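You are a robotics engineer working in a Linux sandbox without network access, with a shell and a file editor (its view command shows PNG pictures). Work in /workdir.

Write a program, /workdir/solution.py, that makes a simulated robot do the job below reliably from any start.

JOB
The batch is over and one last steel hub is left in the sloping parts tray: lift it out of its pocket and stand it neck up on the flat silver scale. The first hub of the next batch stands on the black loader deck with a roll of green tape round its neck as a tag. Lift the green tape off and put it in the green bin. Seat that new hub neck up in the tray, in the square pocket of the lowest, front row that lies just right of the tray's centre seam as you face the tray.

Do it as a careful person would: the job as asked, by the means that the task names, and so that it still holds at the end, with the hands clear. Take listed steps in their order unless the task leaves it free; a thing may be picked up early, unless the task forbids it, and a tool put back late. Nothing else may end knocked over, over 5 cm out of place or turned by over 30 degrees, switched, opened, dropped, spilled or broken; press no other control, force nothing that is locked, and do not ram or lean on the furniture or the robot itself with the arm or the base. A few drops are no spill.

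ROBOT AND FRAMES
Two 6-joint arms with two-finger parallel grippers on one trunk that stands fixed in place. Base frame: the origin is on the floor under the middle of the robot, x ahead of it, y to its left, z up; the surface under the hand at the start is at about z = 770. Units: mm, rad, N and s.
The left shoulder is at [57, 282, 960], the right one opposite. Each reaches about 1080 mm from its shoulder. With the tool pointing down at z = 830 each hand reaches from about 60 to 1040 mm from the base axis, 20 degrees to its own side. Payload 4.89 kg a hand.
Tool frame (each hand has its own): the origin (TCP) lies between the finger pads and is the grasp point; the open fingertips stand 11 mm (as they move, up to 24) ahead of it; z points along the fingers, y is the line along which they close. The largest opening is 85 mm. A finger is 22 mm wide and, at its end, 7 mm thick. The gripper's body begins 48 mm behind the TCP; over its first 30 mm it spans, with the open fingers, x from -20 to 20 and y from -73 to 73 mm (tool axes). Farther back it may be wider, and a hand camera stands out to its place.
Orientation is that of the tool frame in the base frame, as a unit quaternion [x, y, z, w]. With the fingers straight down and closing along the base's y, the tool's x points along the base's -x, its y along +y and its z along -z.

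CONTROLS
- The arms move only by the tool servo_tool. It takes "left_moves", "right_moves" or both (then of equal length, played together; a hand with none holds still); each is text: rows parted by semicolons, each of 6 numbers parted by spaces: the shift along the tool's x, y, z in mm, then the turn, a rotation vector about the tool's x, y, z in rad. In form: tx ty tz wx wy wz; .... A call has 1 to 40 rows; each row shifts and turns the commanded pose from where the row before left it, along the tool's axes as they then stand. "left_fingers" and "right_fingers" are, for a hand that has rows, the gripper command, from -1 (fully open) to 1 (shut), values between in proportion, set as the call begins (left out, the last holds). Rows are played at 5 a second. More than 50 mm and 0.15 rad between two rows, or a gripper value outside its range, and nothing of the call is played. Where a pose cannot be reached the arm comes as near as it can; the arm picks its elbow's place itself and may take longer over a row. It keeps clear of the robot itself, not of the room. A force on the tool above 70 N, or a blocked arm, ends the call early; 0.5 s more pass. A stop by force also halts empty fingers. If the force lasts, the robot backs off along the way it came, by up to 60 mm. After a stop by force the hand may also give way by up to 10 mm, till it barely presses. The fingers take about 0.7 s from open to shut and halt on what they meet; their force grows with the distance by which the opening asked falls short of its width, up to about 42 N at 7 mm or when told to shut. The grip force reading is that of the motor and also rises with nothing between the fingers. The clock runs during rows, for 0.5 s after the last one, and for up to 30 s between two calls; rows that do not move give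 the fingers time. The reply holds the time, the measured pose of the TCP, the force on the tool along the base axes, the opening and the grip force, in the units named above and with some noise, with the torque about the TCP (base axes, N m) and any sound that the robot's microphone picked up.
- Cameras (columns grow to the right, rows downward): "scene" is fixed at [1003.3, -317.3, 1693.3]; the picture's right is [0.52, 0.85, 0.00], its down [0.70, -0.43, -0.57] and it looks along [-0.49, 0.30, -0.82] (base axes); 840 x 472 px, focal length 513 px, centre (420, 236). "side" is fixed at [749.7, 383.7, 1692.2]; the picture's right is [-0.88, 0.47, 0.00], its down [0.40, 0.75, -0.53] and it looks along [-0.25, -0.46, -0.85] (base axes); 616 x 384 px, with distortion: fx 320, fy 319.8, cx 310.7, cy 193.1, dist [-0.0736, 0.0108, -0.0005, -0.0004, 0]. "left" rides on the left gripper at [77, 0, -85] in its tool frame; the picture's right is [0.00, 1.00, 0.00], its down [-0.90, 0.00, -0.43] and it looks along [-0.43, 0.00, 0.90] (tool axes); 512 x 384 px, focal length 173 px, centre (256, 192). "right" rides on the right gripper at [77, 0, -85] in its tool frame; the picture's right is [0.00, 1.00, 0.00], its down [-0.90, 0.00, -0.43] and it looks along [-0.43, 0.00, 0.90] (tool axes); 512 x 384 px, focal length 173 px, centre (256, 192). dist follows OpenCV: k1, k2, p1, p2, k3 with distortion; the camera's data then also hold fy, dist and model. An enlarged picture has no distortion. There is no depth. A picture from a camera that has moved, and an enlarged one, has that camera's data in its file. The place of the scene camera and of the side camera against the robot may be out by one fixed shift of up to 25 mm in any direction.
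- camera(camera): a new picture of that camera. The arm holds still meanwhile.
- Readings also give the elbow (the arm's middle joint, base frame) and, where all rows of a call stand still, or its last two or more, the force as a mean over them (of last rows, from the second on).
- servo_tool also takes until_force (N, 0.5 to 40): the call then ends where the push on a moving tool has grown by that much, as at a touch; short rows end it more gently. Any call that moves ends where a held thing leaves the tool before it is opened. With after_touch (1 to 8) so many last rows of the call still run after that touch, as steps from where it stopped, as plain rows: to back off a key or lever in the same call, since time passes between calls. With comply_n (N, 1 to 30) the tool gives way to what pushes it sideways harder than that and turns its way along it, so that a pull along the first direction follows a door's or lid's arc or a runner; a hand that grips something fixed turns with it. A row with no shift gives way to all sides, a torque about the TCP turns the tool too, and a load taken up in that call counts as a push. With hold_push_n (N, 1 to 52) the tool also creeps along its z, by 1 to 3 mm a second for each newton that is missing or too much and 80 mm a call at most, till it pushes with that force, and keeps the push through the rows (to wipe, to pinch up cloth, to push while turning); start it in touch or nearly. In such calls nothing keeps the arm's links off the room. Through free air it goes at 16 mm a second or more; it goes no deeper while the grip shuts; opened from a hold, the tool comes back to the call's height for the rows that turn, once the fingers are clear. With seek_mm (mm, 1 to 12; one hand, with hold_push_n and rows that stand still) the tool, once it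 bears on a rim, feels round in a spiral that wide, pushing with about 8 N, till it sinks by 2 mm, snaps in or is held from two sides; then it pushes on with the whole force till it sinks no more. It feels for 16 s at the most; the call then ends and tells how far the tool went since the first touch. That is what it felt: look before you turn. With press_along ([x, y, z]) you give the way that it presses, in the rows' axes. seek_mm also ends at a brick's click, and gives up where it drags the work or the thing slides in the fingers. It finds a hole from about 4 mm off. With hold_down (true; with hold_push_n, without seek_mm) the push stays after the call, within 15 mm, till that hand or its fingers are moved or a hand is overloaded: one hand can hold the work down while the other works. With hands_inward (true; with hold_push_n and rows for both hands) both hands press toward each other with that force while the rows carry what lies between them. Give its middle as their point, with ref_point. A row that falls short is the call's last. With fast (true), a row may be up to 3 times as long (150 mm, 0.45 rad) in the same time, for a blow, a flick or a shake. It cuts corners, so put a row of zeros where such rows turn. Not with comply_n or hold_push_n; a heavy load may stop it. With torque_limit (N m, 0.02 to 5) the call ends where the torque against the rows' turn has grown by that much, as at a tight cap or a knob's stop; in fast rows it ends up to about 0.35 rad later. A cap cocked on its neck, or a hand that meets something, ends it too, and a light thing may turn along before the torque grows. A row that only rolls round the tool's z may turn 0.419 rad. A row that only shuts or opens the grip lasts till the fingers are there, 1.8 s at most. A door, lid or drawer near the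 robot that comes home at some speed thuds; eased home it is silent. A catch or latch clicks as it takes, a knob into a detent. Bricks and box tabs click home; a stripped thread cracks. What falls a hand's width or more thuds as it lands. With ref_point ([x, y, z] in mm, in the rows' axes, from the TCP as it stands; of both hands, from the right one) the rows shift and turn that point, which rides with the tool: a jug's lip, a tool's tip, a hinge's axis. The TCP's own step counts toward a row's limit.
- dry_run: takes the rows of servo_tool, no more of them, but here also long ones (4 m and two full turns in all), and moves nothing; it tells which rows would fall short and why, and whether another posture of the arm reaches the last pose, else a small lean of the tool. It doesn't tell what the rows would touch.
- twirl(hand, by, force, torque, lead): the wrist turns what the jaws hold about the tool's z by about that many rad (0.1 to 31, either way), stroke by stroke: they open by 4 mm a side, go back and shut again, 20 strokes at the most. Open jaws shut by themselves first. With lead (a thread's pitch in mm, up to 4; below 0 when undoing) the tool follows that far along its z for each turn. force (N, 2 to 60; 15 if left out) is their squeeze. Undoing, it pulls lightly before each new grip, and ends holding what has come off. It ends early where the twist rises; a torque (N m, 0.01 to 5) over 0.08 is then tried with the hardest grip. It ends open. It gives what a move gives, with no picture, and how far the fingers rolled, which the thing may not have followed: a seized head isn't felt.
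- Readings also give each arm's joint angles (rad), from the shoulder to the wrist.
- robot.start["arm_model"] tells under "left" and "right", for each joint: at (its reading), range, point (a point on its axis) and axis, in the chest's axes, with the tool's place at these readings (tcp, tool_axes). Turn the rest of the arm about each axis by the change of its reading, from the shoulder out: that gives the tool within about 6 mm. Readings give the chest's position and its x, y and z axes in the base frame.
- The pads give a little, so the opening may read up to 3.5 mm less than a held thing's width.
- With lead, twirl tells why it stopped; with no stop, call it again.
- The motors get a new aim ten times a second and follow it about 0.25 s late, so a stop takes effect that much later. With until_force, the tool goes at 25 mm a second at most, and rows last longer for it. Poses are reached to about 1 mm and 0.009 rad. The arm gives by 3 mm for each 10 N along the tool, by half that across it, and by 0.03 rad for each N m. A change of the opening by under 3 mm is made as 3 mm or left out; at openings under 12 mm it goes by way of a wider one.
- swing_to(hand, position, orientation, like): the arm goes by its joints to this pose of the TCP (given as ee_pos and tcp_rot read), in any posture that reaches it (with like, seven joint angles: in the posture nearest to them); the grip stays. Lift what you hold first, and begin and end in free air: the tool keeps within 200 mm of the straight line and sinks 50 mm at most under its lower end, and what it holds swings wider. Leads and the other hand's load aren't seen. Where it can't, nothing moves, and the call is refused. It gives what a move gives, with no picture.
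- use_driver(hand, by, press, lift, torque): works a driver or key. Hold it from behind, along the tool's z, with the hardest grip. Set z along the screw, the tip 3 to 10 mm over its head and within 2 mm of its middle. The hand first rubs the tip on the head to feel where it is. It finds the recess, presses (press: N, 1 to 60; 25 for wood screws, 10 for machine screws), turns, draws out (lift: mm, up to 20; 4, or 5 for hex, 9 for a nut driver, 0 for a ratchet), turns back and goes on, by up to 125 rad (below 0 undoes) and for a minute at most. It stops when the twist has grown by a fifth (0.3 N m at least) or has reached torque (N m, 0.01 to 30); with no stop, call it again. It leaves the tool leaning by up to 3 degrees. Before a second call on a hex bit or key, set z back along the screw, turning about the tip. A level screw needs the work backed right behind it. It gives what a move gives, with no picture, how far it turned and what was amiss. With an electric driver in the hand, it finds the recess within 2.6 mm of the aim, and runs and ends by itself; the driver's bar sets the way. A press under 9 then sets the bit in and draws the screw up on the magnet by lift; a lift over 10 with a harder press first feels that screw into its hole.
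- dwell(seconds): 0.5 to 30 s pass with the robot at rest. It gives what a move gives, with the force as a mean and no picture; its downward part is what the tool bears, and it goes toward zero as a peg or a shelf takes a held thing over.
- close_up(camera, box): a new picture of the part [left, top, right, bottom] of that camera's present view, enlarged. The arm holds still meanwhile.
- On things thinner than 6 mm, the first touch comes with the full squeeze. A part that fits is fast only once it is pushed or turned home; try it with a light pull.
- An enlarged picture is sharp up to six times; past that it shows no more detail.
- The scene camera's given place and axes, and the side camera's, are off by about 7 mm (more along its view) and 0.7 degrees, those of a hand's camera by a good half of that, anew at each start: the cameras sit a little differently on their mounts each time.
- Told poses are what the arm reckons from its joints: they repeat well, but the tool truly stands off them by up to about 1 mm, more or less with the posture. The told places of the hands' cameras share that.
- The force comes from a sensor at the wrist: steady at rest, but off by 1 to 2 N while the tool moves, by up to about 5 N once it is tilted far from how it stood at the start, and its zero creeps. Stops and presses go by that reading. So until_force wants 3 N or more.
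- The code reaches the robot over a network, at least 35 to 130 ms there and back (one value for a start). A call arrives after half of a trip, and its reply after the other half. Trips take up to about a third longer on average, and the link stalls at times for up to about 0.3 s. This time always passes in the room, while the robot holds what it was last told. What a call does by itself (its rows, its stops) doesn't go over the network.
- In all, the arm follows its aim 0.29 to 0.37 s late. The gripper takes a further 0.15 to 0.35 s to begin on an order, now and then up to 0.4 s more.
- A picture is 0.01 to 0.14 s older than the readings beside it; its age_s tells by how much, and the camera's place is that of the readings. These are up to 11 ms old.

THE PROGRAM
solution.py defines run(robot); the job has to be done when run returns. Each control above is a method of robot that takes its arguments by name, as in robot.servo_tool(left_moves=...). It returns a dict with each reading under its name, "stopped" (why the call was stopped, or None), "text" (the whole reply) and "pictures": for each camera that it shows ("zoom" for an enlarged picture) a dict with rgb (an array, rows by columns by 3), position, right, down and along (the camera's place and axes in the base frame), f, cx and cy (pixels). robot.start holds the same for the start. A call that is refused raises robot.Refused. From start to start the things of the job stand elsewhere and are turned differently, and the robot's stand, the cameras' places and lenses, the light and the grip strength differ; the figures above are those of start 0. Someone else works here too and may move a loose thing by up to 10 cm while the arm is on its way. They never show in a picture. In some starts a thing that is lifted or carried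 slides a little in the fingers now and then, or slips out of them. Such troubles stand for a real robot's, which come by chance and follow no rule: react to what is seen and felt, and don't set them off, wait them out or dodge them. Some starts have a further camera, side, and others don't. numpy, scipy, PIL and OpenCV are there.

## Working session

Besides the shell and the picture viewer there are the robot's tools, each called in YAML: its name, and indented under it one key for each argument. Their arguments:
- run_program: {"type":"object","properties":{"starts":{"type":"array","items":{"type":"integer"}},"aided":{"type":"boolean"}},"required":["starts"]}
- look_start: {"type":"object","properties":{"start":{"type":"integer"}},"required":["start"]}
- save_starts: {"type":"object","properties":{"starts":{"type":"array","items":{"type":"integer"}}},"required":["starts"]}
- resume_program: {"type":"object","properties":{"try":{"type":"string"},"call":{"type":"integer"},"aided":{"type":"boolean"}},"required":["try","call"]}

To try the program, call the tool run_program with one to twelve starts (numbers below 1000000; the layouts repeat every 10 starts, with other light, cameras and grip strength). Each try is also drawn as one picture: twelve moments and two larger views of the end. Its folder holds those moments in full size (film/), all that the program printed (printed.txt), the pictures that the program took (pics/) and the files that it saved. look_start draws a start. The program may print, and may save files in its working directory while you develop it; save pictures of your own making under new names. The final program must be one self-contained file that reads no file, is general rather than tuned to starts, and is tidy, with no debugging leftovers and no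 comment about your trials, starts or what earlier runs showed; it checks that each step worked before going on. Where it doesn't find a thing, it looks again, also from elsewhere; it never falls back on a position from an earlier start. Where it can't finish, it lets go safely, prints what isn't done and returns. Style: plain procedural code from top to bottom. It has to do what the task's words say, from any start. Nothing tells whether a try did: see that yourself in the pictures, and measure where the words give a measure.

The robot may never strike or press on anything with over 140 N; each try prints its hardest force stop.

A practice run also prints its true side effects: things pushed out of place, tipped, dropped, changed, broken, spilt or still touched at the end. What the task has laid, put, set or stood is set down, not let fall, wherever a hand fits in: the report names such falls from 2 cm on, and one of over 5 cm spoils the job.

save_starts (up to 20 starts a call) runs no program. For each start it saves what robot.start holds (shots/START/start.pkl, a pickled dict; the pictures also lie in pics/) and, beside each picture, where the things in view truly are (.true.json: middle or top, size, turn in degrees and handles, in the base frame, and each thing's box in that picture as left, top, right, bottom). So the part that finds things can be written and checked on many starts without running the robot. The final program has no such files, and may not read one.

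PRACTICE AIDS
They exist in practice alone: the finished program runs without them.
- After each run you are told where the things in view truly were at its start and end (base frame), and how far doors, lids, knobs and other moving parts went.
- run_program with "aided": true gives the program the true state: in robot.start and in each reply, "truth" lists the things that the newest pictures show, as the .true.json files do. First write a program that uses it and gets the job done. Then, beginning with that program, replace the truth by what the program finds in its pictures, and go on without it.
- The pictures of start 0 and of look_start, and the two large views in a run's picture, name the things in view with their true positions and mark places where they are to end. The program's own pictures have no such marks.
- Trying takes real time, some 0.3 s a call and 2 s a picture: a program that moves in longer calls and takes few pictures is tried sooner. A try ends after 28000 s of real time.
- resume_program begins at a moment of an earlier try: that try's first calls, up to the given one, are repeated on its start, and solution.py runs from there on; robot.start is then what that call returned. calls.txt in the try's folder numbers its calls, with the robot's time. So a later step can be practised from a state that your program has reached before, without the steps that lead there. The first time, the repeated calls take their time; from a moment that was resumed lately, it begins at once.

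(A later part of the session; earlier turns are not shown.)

View /workdir/v/scene0.png

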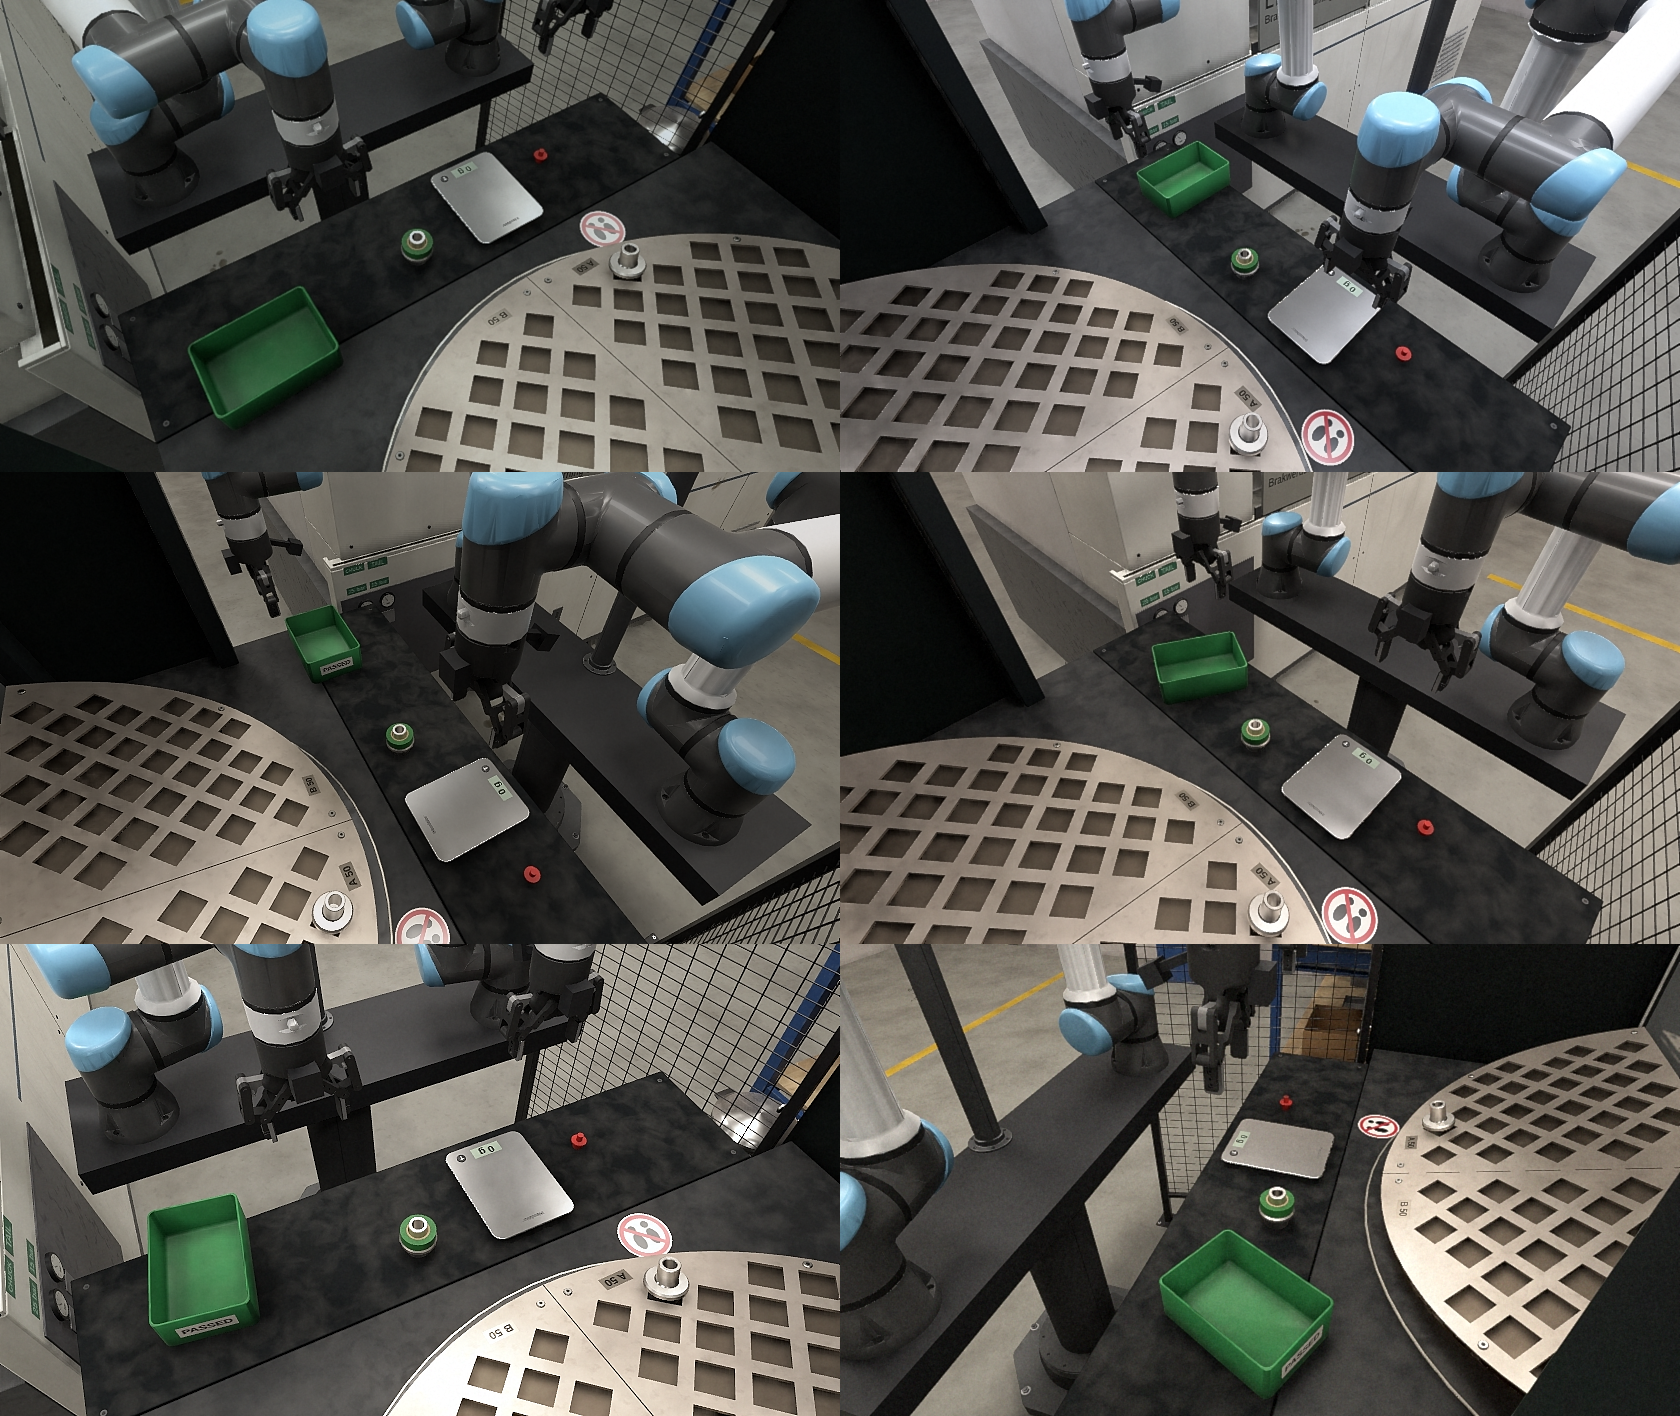

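View /workdir/v/scene1.png

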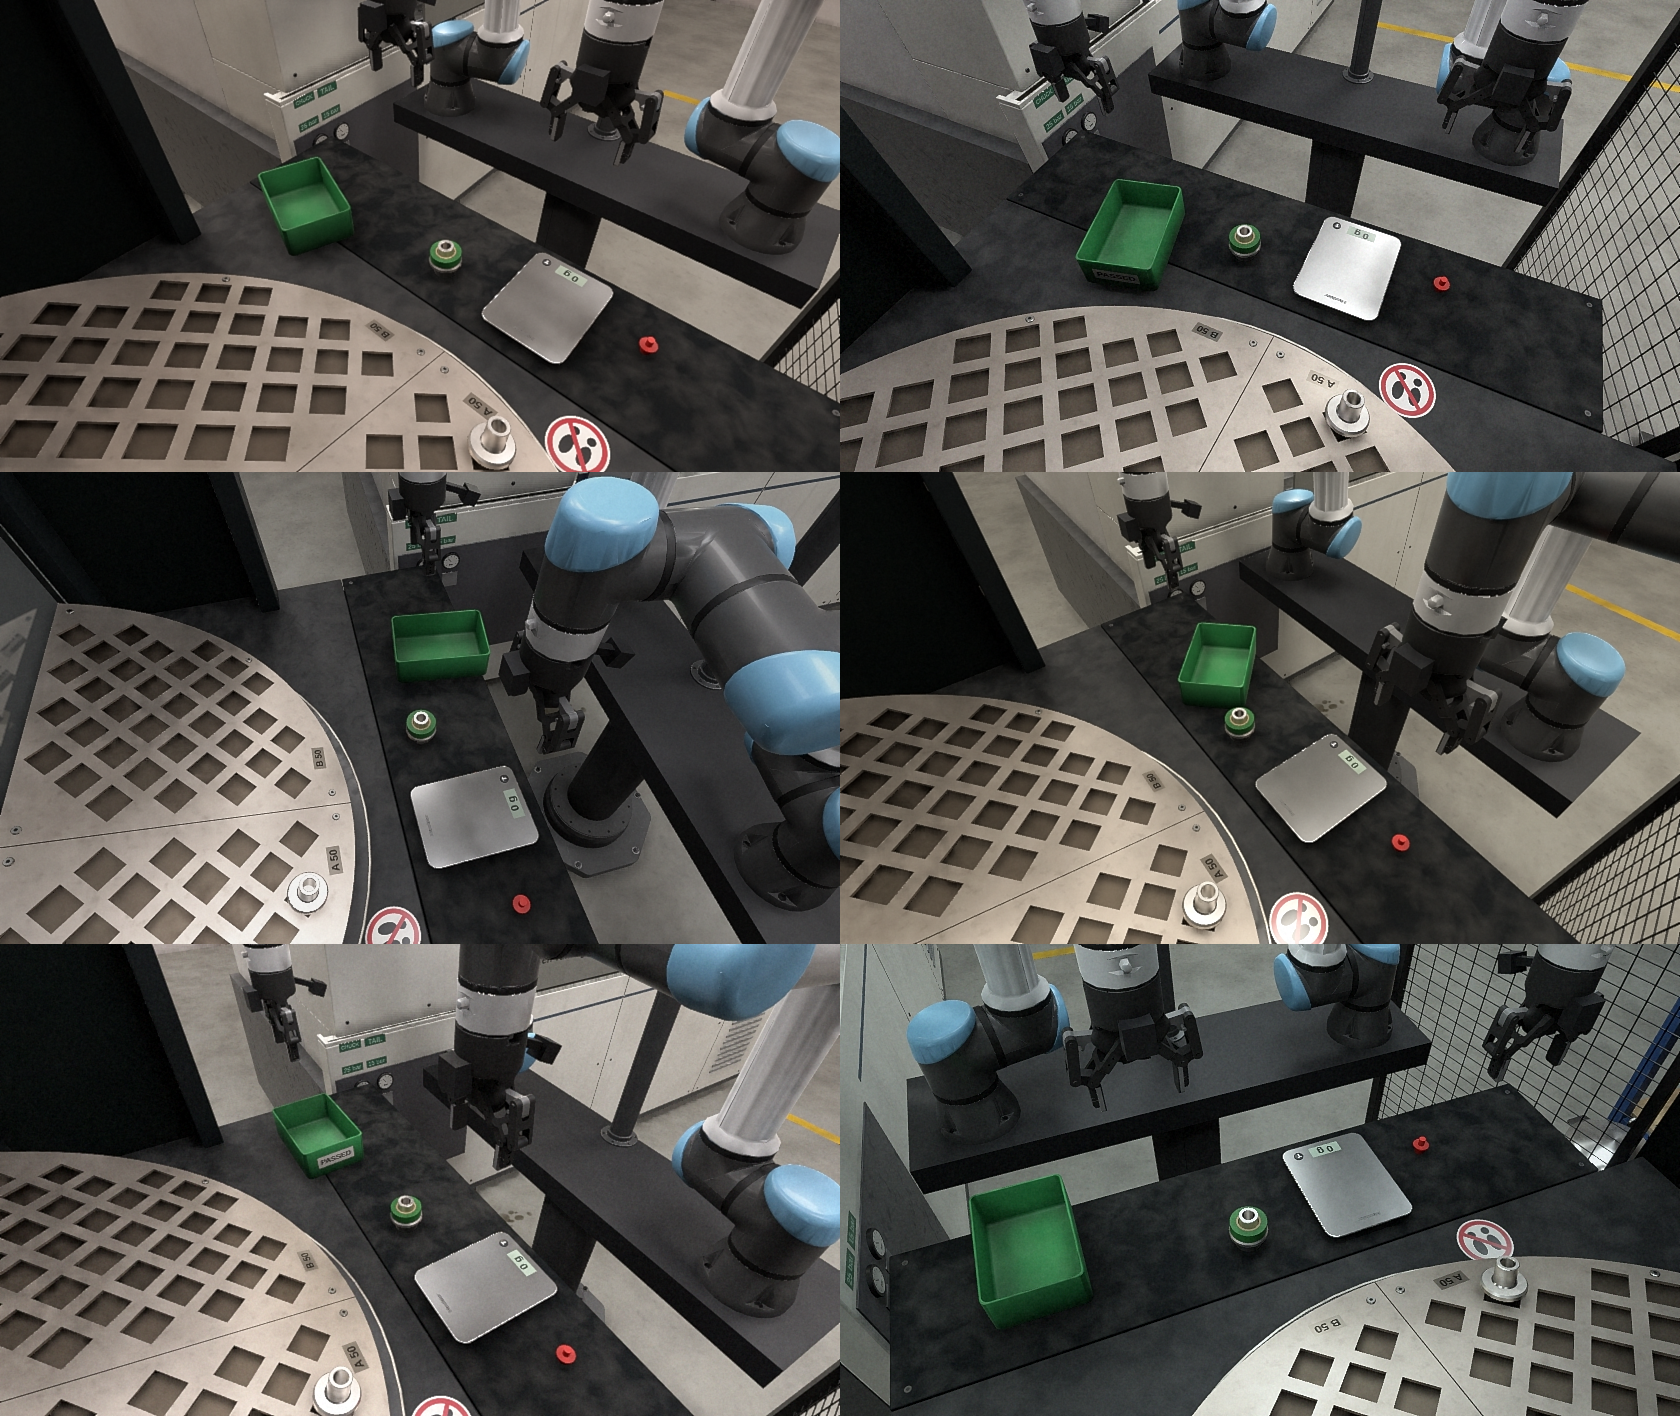

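```bash
cd /workdir; cat > lib0.py <<'EOF'
import numpy as np, cv2, pickle
from scipy.spatial.transform import Rotation as Rot
DOWN = np.diag([-1.0, 1.0, -1.0])
S = {}
def note(r):
    S['r'] = r
    return r
def pose(hand):
    r = S['r']
    return np.array(r[hand+'_ee_pos'], float), Rot.from_quat(r[hand+'_tcp_rot']).as_matrix()
def rows_to(p0, R0, p1, R1, step=45.0, turn=0.13):
    rv = Rot.from_matrix(R0.T @ R1).as_rotvec()
    n = max(1, int(np.ceil(max(np.linalg.norm(p1-p0)/step, np.linalg.norm(rv)/turn))))
    rows = []; R = R0
    for i in range(n):
        rows.append(np.r_[R.T @ (p1-p0)/n, rv/n])
        R = R @ Rot.from_rotvec(rv/n).as_matrix()
    return rows
def text(rows):
    return '; '.join(' '.join('%.4f' % v for v in r) for r in rows)
def move(robot, hand, p, R, step=45.0, **kw):
    p0, R0 = pose(hand)
    rows = rows_to(p0, R0, np.array(p, float), R, step)
    r = note(robot.servo_tool(**{hand+'_moves': text(rows)}, **kw))
    p2, R2 = pose(hand)
    print(hand, 'to', np.round(p,1), 'at', p2, 'roterr', np.round(Rot.from_matrix(R.T@R2).as_rotvec(),3), r['stopped'], r[hand+'_wrist_force'], r[hand+'_gripper_width'], r[hand+'_gripper_force'], list(r['pictures']))
    return r
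def rz(a): return Rot.from_euler('z', a, degrees=True).as_matrix()
def ry(a): return Rot.from_euler('y', a, degrees=True).as_matrix()
def rx(a): return Rot.from_euler('x', a, degrees=True).as_matrix()
EOF
cat lib0.py > solution.py; cat >> solution.py <<'EOF'
def run(robot):
    note(robot.start)
    r = robot.close_up(camera='scene', box=[380, 215, 460, 280]); print(r['text'])
    r = robot.close_up(camera='scene', box=[580, 225, 680, 300])
    r = robot.close_up(camera='scene', box=[480, 270, 620, 380])
    r = move(robot, 'right', [510,-30,950], DOWN); print(r['text'])
    r = robot.camera(camera='right'); print(r['text'])
    r = robot.close_up(camera='right', box=[192, 110, 320, 230]); print(r['text'])
    print({k:v for k,v in r['pictures']['zoom'].items() if k!='rgb'}, r['pictures']['zoom']['rgb'].shape)
    r = move(robot, 'right', [440,-30,880], ry(-35)@DOWN)
    r = robot.camera(camera='right')
    r = robot.close_up(camera='right', box=[176, 150, 336, 300])
    r = move(robot, 'right', [500,-200,1100], DOWN)
    r = move(robot, 'left', [760,200,1020], DOWN)
    r = robot.camera(camera='left')
    r = move(robot, 'left', [780,160,1020], ry(15)@DOWN)
    r = robot.camera(camera='left')
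    r = move(robot, 'left', [750,266,980], ry(-15)@DOWN)
    r = robot.camera(camera='left')
    r = robot.close_up(camera='left', box=[192, 110, 320, 230])
    r = move(robot, 'left', [760,54,950], ry(-15)@DOWN)
    r = robot.camera(camera='left')
    r = robot.camera(camera='scene')
    r = robot.camera(camera='side')
EOF
```

```text
(no output)
```

run_program:
  starts: [0]
  aided: true

```text
start 0: the program ran to its end; ended at 14 s after 21 calls; force stops 0; side effects: none; picture: runs/002_start0/film.png
truly, at the start (base frame, mm): steel hub middle [777.0, 266.0, 866.0], turned -180.0 degrees; parts scale pan top [478.0, 180.0, 788.0], turned -90.0 degrees; insulating tape middle [510.0, -30.0, 816.0], turned -90.0 degrees; green parts bin middle [572.0, -376.0, 810.0], turned -178.0 degrees; steel hub middle [510.0, -30.0, 806.0], turned -90.0 degrees; middle front tray pocket top [789.0, 54.0, 832.0], turned -46.0 degrees; red bore plug middle [430.0, 360.0, 787.0], turned -90.0 degrees; parts scale middle [460.0, 180.0, 779.0], turned -90.0 degrees; parts scale tare button middle [374.0, 125.0, 789.0], slid to -0.0 (shut 0.0, open 2.0)
truly, at the end (base frame, mm): steel hub middle [777.0, 266.0, 866.0], turned -180.0 degrees; parts scale pan top [478.0, 180.0, 788.0], turned -90.0 degrees; insulating tape middle [510.0, -30.0, 816.0], turned -90.0 degrees; green parts bin middle [572.0, -376.0, 810.0], turned -178.0 degrees; steel hub middle [510.0, -30.0, 806.0], turned -90.0 degrees; middle front tray pocket top [789.0, 54.0, 832.0], turned -46.0 degrees; parts scale middle [460.0, 180.0, 779.0], turned -90.0 degrees; parts scale tare button middle [374.0, 125.0, 789.0], slid to -0.0 (shut 0.0, open 2.0)
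truly, parts that move: parts scale tare button slides from 0 (shut) to 2 (open) mm: -0 at the start, -0 to -0 on the way, -0 at the end
7.26 times; it has an f, cx and cy of its own
right to [510 -30 950] at [509.5 -29.6 950.2] roterr [0.004 0.002 0.   ] None [0.4, -0.1, 0.3] 85.2 0.2 []
time: 2.0
left_ee_pos: [488.5, 276.2, 1163.6]
left_tcp_rot: [-0.001, 1.0, 0.0, 0.001]
left_wrist_force: [-0.3, 0.1, -0.9]
left_moment: [-0.01, -0.06, -0.01]
left_gripper_width: 85.2
left_gripper_force: 0.1
left_joint angles: [0.023, -0.141, 0.0, 1.649, 1.51, 1.571, 0.024]
left_elbow: [0.0, 414.0, 1381.1]
right_ee_pos: [509.5, -29.6, 950.2]
right_tcp_rot: [0.0, 1.0, -0.002, -0.001]
right_wrist_force: [0.4, -0.1, 0.3]
right_moment: [0.02, 0.05, -0.01]
right_gripper_width: 85.2
right_gripper_force: 0.2
right_joint angles: [0.489, 0.309, 0.0, 1.719, 2.025, 1.573, 0.489]
right_elbow: [171.0, -353.0, 1365.0]
right joints allow a turn about the tool's z of: [2.443, -3.491]
chest position: [0.1, -0.2, 960.0]
chest axes: [[1.0, 0.0001, 0.0001], [-0.0001, 1.0, 0.0001], [-0.0001, -0.0001, 1.0]]
taken
3.20 times; it has an f, cx and cy of its own
{'position': array([ 432.4,  -29. , 1034.9]), 'right': array([9.e-04, 1.e+00, 3.e-04]), 'down': array([ 9.027e-01, -9.000e-04,  4.303e-01]), 'along': array([ 4.303e-01, -1.000e-04, -9.027e-01]), 'f': 554.3, 'cx': 256.0, 'cy': 262.4, 'age_s': 0.025} (384, 512, 3)
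right to [440 -30 880] at [440.7 -30.  879.7] roterr [-0.004 -0.     0.001] None [0.1, -0.5, 0.6] 85.2 0.1 []
right to [ 500 -200 1100] at [ 498.7 -200.4 1100.1] roterr [-0.004  0.     0.   ] None [0.4, -0.3, -0.1] 85.2 0.2 []
left to [ 760  200 1020] at [ 760.1  199.4 1019.8] roterr [ 0.     0.002 -0.002] None [-0.3, -0.4, -0.5] 85.2 0.0 []
left to [ 780  160 1020] at [ 779.6  159.5 1019.5] roterr [ 0.    -0.005  0.   ] None [-0.1, -0.3, 0.5] 85.2 0.0 []
left to [750 266 980] at [750.5 266.8 981. ] roterr [-0.001  0.007  0.004] None [0.4, -0.6, -0.7] 85.2 0.1 []
left to [760  54 950] at [760.1  54.  950.6] roterr [ 0.    -0.003  0.   ] None [-0.1, 0.3, -0.8] 85.2 0.0 []
```

```bash
cd /workdir; ls runs/002_start0 runs/002_start0/*/; cat runs/002_start0/calls.txt | cut -c1-200; cat > mont.py <<'EOF'
import sys,cv2,numpy as np,os
out=sys.argv[1]; cols=int(sys.argv[2]); fs=sys.argv[3:]
ims=[cv2.imread(f) for f in fs]
H=max(i.shape[0] for i in ims); W=max(i.shape[1] for i in ims)
rows=(len(ims)+cols-1)//cols
M=np.zeros((rows*H,cols*W,3),np.uint8)
for k,(i,f) in enumerate(zip(ims,fs)):
    y,x=k//cols*H,k%cols*W
    M[y:y+i.shape[0],x:x+i.shape[1]]=i
    cv2.putText(M,os.path.basename(f)[:-4],(x+4,y+14),0,0.5,(0,255,255),1)
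cv2.imwrite(out,M)
EOF
```

```text
runs/002_start0:
calls.txt
film
film.png
pics
printed.txt
solution.py

runs/002_start0/film/:
00_0s.png
01_0s.png
02_6s.png
03_6s.png
04_6s.png
05_11s.png
06_11s.png
07_13s.png
08_13s.png
09_13s.png
10_14s.png
11_14s.png

runs/002_start0/pics/:
000_left.json
000_left.png
000_right.json
000_right.png
000_scene.json
000_scene.png
000_side.json
000_side.png
001_zoom.json
001_zoom.png
002_zoom.json
002_zoom.png
003_zoom.json
003_zoom.png
005_right.json
005_right.png
006_zoom.json
006_zoom.png
008_right.json
008_right.png
009_zoom.json
009_zoom.png
013_left.json
013_left.png
015_left.json
015_left.png
018_left.json
018_left.png
019_zoom.json
019_zoom.png
021_left.json
021_left.png
022_scene.json
022_scene.png
023_side.json
023_side.png
1 0.1 s close_up
2 0.2 s close_up
3 0.3 s close_up
4 2.0 s servo_tool
5 2.1 s camera
6 2.2 s close_up
7 3.8 s servo_tool
8 3.9 s camera
9 4.0 s close_up
10 6.3 s servo_tool
11 8.6 s servo_tool
12 8.7 s camera
13 9.9 s servo_tool
14 9.9 s camera
15 11.4 s servo_tool
16 11.5 s camera
17 11.6 s close_up
18 13.3 s servo_tool
19 13.4 s camera
20 13.5 s camera
21 13.6 s camera
```

```bash
cd /workdir; P=runs/002_start0/pics; python3 mont.py v/a.png 2 $P/001_zoom.png $P/002_zoom.png $P/003_zoom.png $P/022_scene.png;  python3 mont.py v/b.png 3 $P/005* $P/006_zoom.png $P/008_right.png 2>/dev/null; python3 mont.py v/b.png 3 $P/005_right.png $P/006_zoom.png $P/008_right.png $P/009_zoom.png $P/013_left.png $P/015_left.png $P/018_left.png $P/019_zoom.png $P/021_left.png
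```

```text
(no output)
```

View /workdir/v/a.png

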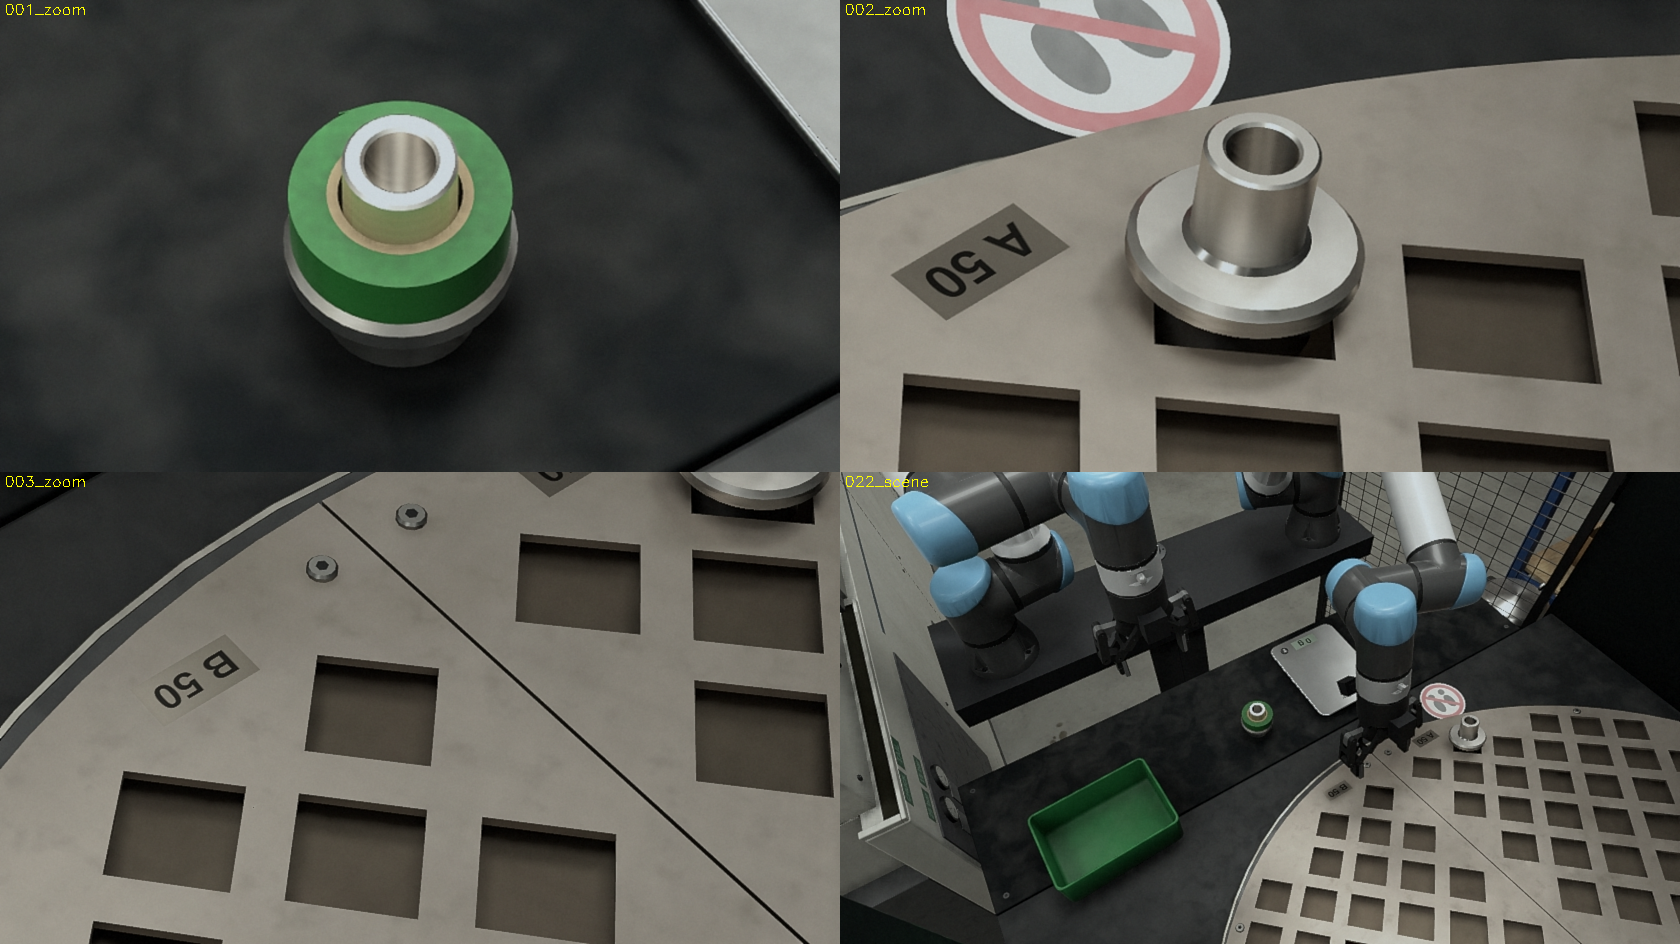

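View /workdir/v/b.png

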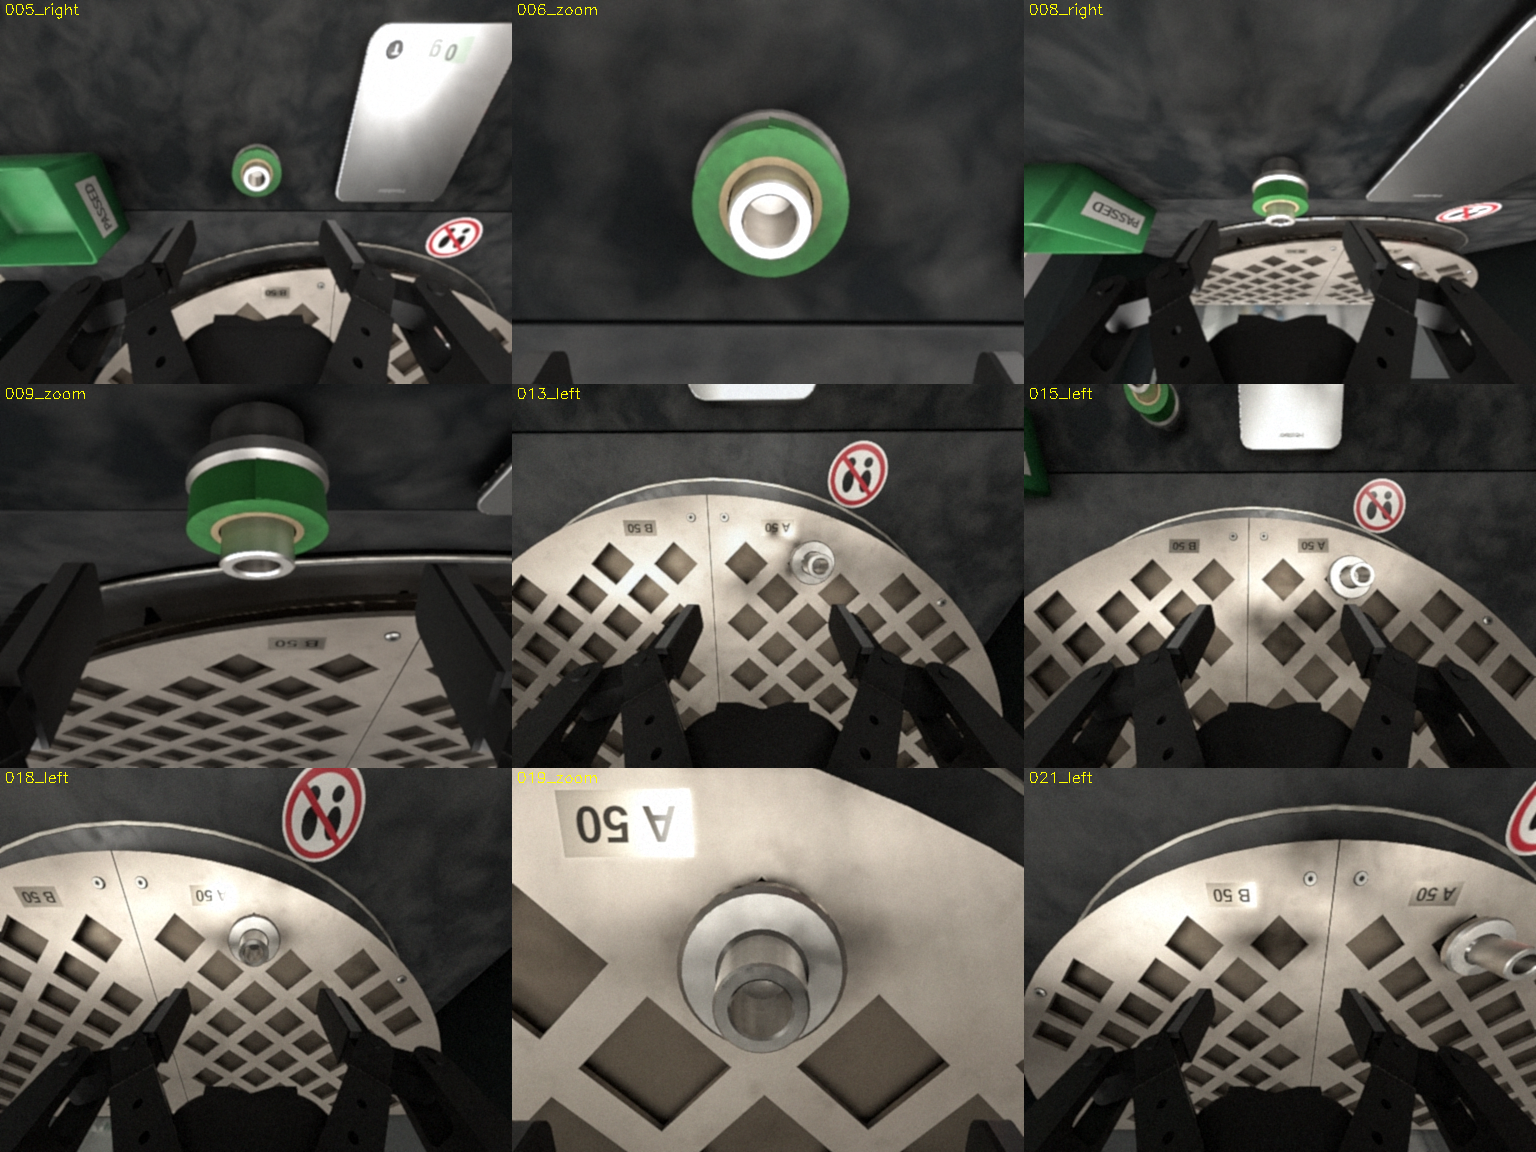

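```bash
cd /workdir; cat > dev.py <<'EOF'
import json,cv2,numpy as np
def load(f):
    f=f.replace('.png','')
    p=json.load(open(f+'.json'))
    for k in ('position','right','down','along'): p[k]=np.array(p[k],float)
    if 'dist' in p: p['dist']=np.array(p['dist'])
    p['rgb']=cv2.imread(f+'.png')[...,::-1].copy()
    return p
def proj(p,X):
    d=np.asarray(X,float)-p['position']
    z=d@p['along']
    return np.stack([p['cx']+p['f']*(d@p['right'])/z,p['cy']+p['f']*(d@p['down'])/z],-1)
def back(p,uv,o,n):
    uv=np.asarray(uv,float)
    r=p['along']+((uv[...,0]-p['cx'])/p['f'])[...,None]*p['right']+((uv[...,1]-p['cy'])/p['f'])[...,None]*p['down']
    t=((np.asarray(o)-p['position'])@n)/(r@n)
    return p['position']+t[...,None]*r
EOF
python3 -c "
from dev import *
P='runs/002_start0/pics/'
a=load(P+'009_zoom'); b=load(P+'002_zoom'); c=load(P+'001_zoom')
A=cv2.resize(a['rgb'][0:210,160:350,::-1],None,fx=4,fy=4,interpolation=cv2.INTER_CUBIC)
A=(255*(A/255.)**0.6).astype(np.uint8)
B=cv2.resize(b['rgb'][90:370,270:540,::-1],None,fx=3,fy=3,interpolation=cv2.INTER_CUBIC)
cv2.imwrite('v/a.png',np.hstack([A,B]))
for p in (a,b,c): print({k:v for k,v in p.items() if k!='rgb'})
"
```

```text
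{'position': array([328.8, -29.3, 905.3]), 'right': array([-3.0e-04,  1.0e+00,  4.7e-03]), 'down': array([ 0.4915, -0.004 ,  0.8708]), 'along': array([ 0.8708,  0.0026, -0.4915]), 'f': 443.5, 'cx': 256.0, 'cy': 107.5, 'age_s': 0.042}
{'position': array([1003.3, -317.3, 1693.3]), 'right': array([0.5212, 0.8534, 0.    ]), 'down': array([ 0.699 , -0.4269, -0.5737]), 'along': array([-0.4896,  0.299 , -0.8191]), 'f': 3229.5, 'cx': -901.6, 'cy': 69.2, 'age_s': 0.063}
{'position': array([1003.3, -317.3, 1693.3]), 'right': array([0.5212, 0.8534, 0.    ]), 'down': array([ 0.699 , -0.4269, -0.5737]), 'along': array([-0.4896,  0.299 , -0.8191]), 'f': 3726.4, 'cx': 420.0, 'cy': 152.5, 'age_s': 0.086}
```

View /workdir/v/a.png

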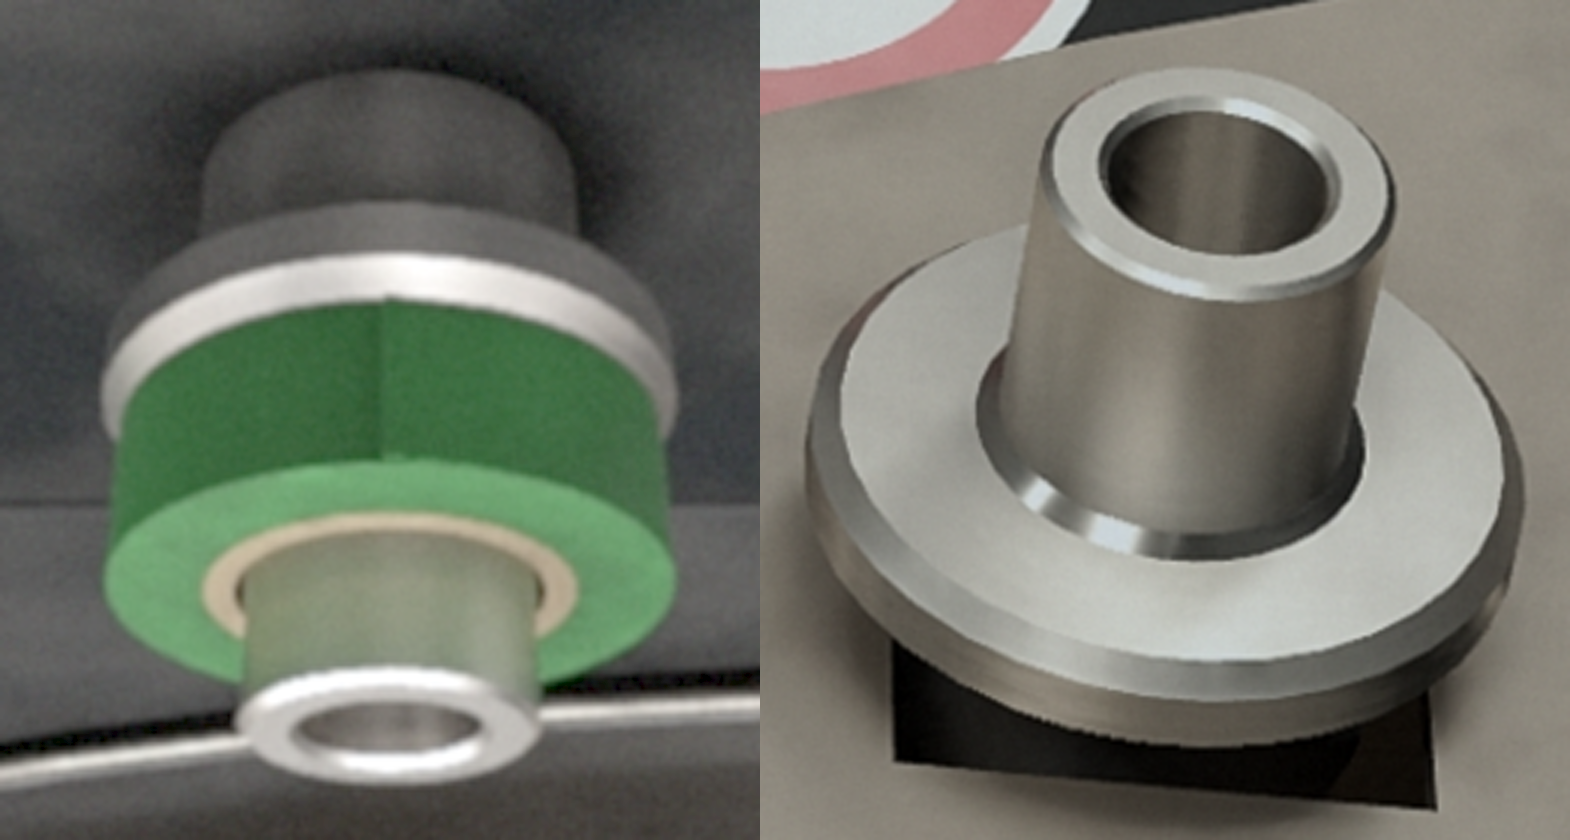

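```bash
cd /workdir; cat lib0.py > solution.py; cat >> solution.py <<'EOF'
N = np.array([-np.sin(np.radians(15)), 0, np.cos(np.radians(15))])
UP = np.array([0,0,1.0])
def truth(robot, cam, tag=''):
    r = robot.camera(camera=cam)
    T = r['truth']
    T = T['things'] if isinstance(T, dict) else T
    print('  truth', tag, S['r']['time'], [(t['name'][-6:], t.get('centre', t.get('top')), t.get('tilt'), t.get('yaw')) for t in T if 'button' not in t['name'] and 'pocket' not in t['name'] and 'pan' not in t['name']])
    return T
def get(T, name, near=None):
    L = [t for t in T if t['name']==name]
    if near is not None: L.sort(key=lambda t: np.linalg.norm(np.array(t['centre'])-near))
    return L[0]
def grip(robot, hand, v):
    r = note(robot.servo_tool(**{hand+'_moves': '0 0 0 0 0 0; 0 0 0 0 0 0', hand+'_fingers': v}))
    print('grip', hand, v, r[hand+'_gripper_width'], r[hand+'_gripper_force'], r[hand+'_wrist_force'], r['time'], r['stopped'])
def run(robot):
    note(robot.start)
    T = robot.start['truth']; T = T['things'] if isinstance(T, dict) else T
    print([t['name'] for t in T])
    pk = np.array(get(T, 'middle front tray pocket')['top'])
    RT = ry(-15)@DOWN
    move(robot, 'left', pk+[-30,100,200], DOWN)
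    T = truth(robot, 'left')
    old = np.array(get(T, 'steel hub', pk+[0,200,0])['centre'])
    move(robot, 'left', old+N*110, RT)
    T = truth(robot, 'left')
    old = np.array(get(T, 'steel hub', pk+[0,200,0])['centre'])
    move(robot, 'left', old+N*29, RT, step=20)
    truth(robot, 'left')
    grip(robot, 'left', 1)
    truth(robot, 'left')
    move(robot, 'left', old+N*75, RT, step=15)
    T = truth(robot, 'left')
    pan = np.array(get(T, 'parts scale pan')['top'])
    move(robot, 'left', [pan[0]+100, pan[1], 910], DOWN, step=30)
    T = truth(robot, 'left')
    pan = np.array(get(T, 'parts scale pan')['top'])
    move(robot, 'left', pan+[0,0,80], DOWN, step=30)
    T = truth(robot, 'left')
    r = move(robot, 'left', pan+[0,0,58], DOWN, step=3, until_force=5); print(r['text'][:300])
    grip(robot, 'left', -1)
    move(robot, 'left', pan+[0,0,200], DOWN)
    T = truth(robot, 'left')
    move(robot, 'left', [500,300,1100], DOWN)
    tape = np.array(get(T, 'insulating tape')['centre'])
    move(robot, 'right', tape+[0,0,120], DOWN)
    T = truth(robot, 'right')
    tape = np.array(get(T, 'insulating tape')['centre'])
    move(robot, 'right', tape+[0,0,55], DOWN)
    T = truth(robot, 'right')
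    tape = np.array(get(T, 'insulating tape')['centre'])
    move(robot, 'right', tape+[0,0,13], DOWN, step=20)
    truth(robot, 'right')
    grip(robot, 'right', 1)
    truth(robot, 'right')
    move(robot, 'right', tape+[0,0,75], DOWN, step=15)
    T = truth(robot, 'right')
    b = get(T, 'green parts bin')
    yaw = (b['yaw']+90) % 180 - 90
    RB = rz(yaw)@DOWN
    move(robot, 'right', [b['centre'][0], b['centre'][1], 900], RB, step=30)
    T = truth(robot, 'right')
    b = get(T, 'green parts bin')
    move(robot, 'right', [b['centre'][0], b['centre'][1], 900], RB, step=30)
    move(robot, 'right', [b['centre'][0], b['centre'][1], 815], RB, step=30)
    truth(robot, 'right')
    move(robot, 'right', [b['centre'][0], b['centre'][1], 785], RB, step=3, until_force=5)
    grip(robot, 'right', -1)
    move(robot, 'right', [b['centre'][0], b['centre'][1], 950], RB)
    T = truth(robot, 'right')
    move(robot, 'right', [500,-300,1100], DOWN)
    new = np.array(get(T, 'steel hub', tape)['centre'])
    move(robot, 'left', new+[0,0,130], DOWN)
    T = truth(robot, 'left')
    new = np.array(get(T, 'steel hub', tape)['centre'])
    move(robot, 'left', new+[0,0,70], DOWN)
    truth(robot, 'left')
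    move(robot, 'left', new+[0,0,29], DOWN, step=20)
    truth(robot, 'left')
    grip(robot, 'left', 1)
    move(robot, 'left', new+[0,0,110], DOWN, step=20)
    truth(robot, 'left')
    move(robot, 'left', pk+N*95, RT, step=30)
    truth(robot, 'left')
    r = move(robot, 'left', pk+N*58, RT, step=3, until_force=8)
    truth(robot, 'left')
    grip(robot, 'left', -1)
    move(robot, 'left', pk+N*160, RT)
    truth(robot, 'left')
    move(robot, 'left', [500,300,1100], DOWN)
    truth(robot, 'scene')
EOF
```

```text
(no output)
```

run_program:
  starts: [0]
  aided: true

```text
start 0: the program ran to its end; ended at 62 s after 57 calls; force stops 0; side effects: none; picture: runs/003_start0/film.png
truly, at the start (base frame, mm): steel hub middle [777.0, 266.0, 866.0], turned -180.0 degrees; parts scale pan top [478.0, 180.0, 788.0], turned -90.0 degrees; insulating tape middle [510.0, -30.0, 816.0], turned -90.0 degrees; green parts bin middle [572.0, -376.0, 810.0], turned -178.0 degrees; steel hub middle [510.0, -30.0, 806.0], turned -90.0 degrees; middle front tray pocket top [789.0, 54.0, 832.0], turned -46.0 degrees; red bore plug middle [430.0, 360.0, 787.0], turned -90.0 degrees; parts scale middle [460.0, 180.0, 779.0], turned -90.0 degrees; parts scale tare button middle [374.0, 125.0, 789.0], slid to -0.0 (shut 0.0, open 2.0)
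truly, at the end (base frame, mm): steel hub middle [478.0, 180.0, 824.0], turned 180.0 degrees; parts scale pan top [478.0, 180.0, 788.0], turned -90.0 degrees; insulating tape middle [572.0, -376.0, 783.0], turned -88.0 degrees; green parts bin middle [572.0, -376.0, 810.0], turned -178.0 degrees; steel hub middle [779.0, 54.0, 867.0], turned -90.0 degrees; middle front tray pocket top [789.0, 54.0, 832.0], turned -46.0 degrees; red bore plug middle [430.0, 360.0, 787.0], turned -90.0 degrees; parts scale middle [460.0, 180.0, 779.0], turned -90.0 degrees; parts scale tare button middle [374.0, 125.0, 789.0], slid to -0.0 (shut 0.0, open 2.0)
truly, parts that move: parts scale tare button slides from 0 (shut) to 2 (open) mm: -0 at the start, -0 to -0 on the way, -0 at the end
[510.3 -30.6 834.8] roterr [ 0.002 -0.002 -0.004] None [0.0, -0.2, -0.2] 84.8 0.1 []
  truth  46.0 [('el hub', [478.0, 180.0, 824.0], 0, 180.0), ('g tape', [572.0, -376.0, 783.0], 0, -88.0), ('ts bin', [572.0, -376.0, 810.0], 0, -178.0), ('el hub', [510.0, -30.0, 806.0], 0, -90.0), (' scale', [460.0, 180.0, 779.0], 0, -90.0), ('e plug', [430.0, 360.0, 787.0], 0, -90.0)]
grip left 1 31.9 41.6 [0.9, 0.8, 0.3] 48.0 None
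left to [510. -30. 916.] at [511.  -29.5 916.1] roterr [0.    0.002 0.006] None [0.3, 0.1, -7.2] 31.9 42.1 []
  truth  49.7 [('el hub', [478.0, 180.0, 824.0], 0, 180.0), ('g tape', [572.0, -376.0, 783.0], 0, -88.0), ('ts bin', [572.0, -376.0, 810.0], 0, -178.0), ('el hub', [511.0, -30.0, 887.0], 0, -91.0), (' scale', [460.0, 180.0, 779.0], 0, -90.0), ('e plug', [430.0, 360.0, 787.0], 0, -90.0)]
left to [764.4  54.  923.8] at [764.3  53.8 923.5] roterr [0.    0.007 0.   ] None [0.1, -0.3, -8.2] 31.9 41.7 []
  truth  52.3 [('el hub', [478.0, 180.0, 824.0], 0, 180.0), ('g tape', [572.0, -376.0, 783.0], 0, -88.0), ('ts bin', [572.0, -376.0, 810.0], 0, -178.0), ('el hub', [771.0, 53.0, 895.0], 15, -90.0), (' scale', [460.0, 180.0, 779.0], 0, -90.0)]
left to [774.  54. 888.] at [772.2  53.8 894.8] roterr [-0.004 -0.003  0.001] stopped in row 13 (left hand): the force on the tool changed by as much as was asked; the commanded pose now lies on the row's line, as far along as the tool got [-0.4, 0.0, -6.0] 31.9 41.8 []
  truth  55.8 [('el hub', [478.0, 180.0, 824.0], 0, 180.0), ('g tape', [572.0, -376.0, 783.0], 0, -88.0), ('ts bin', [572.0, -376.0, 810.0], 0, -178.0), ('el hub', [780.0, 54.0, 867.0], 15, -90.0), (' scale', [460.0, 180.0, 779.0], 0, -90.0)]
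grip left -1 85.2 0.1 [0.2, -1.0, -0.5] 57.7 None
left to [747.6  54.  986.5] at [747.4  53.2 985.9] roterr [-0.002 -0.005  0.   ] None [0.0, -0.4, -1.6] 84.8 0.1 []
  truth  59.0 [('el hub', [478.0, 180.0, 824.0], 0, 180.0), ('g tape', [572.0, -376.0, 783.0], 0, -88.0), ('ts bin', [572.0, -376.0, 810.0], 0, -178.0), ('el hub', [779.0, 54.0, 867.0], 15, -90.0), (' scale', [460.0, 180.0, 779.0], 0, -90.0)]
left to [ 500  300 1100] at [ 500.4  300.9 1100.2] roterr [0.006 0.002 0.002] None [0.0, -0.3, -0.3] 84.8 0.1 []
  truth  61.6 [('el hub', [478.0, 180.0, 824.0], 0, 180.0), ('g tape', [572.0, -376.0, 783.0], 0, -88.0), ('ts bin', [572.0, -376.0, 810.0], 0, -178.0), ('el hub', [779.0, 54.0, 867.0], 15, -90.0), ('e plug', [430.0, 360.0, 787.0], 0, -90.0), (' scale', [460.0, 180.0, 779.0], 0, -90.0)]
```

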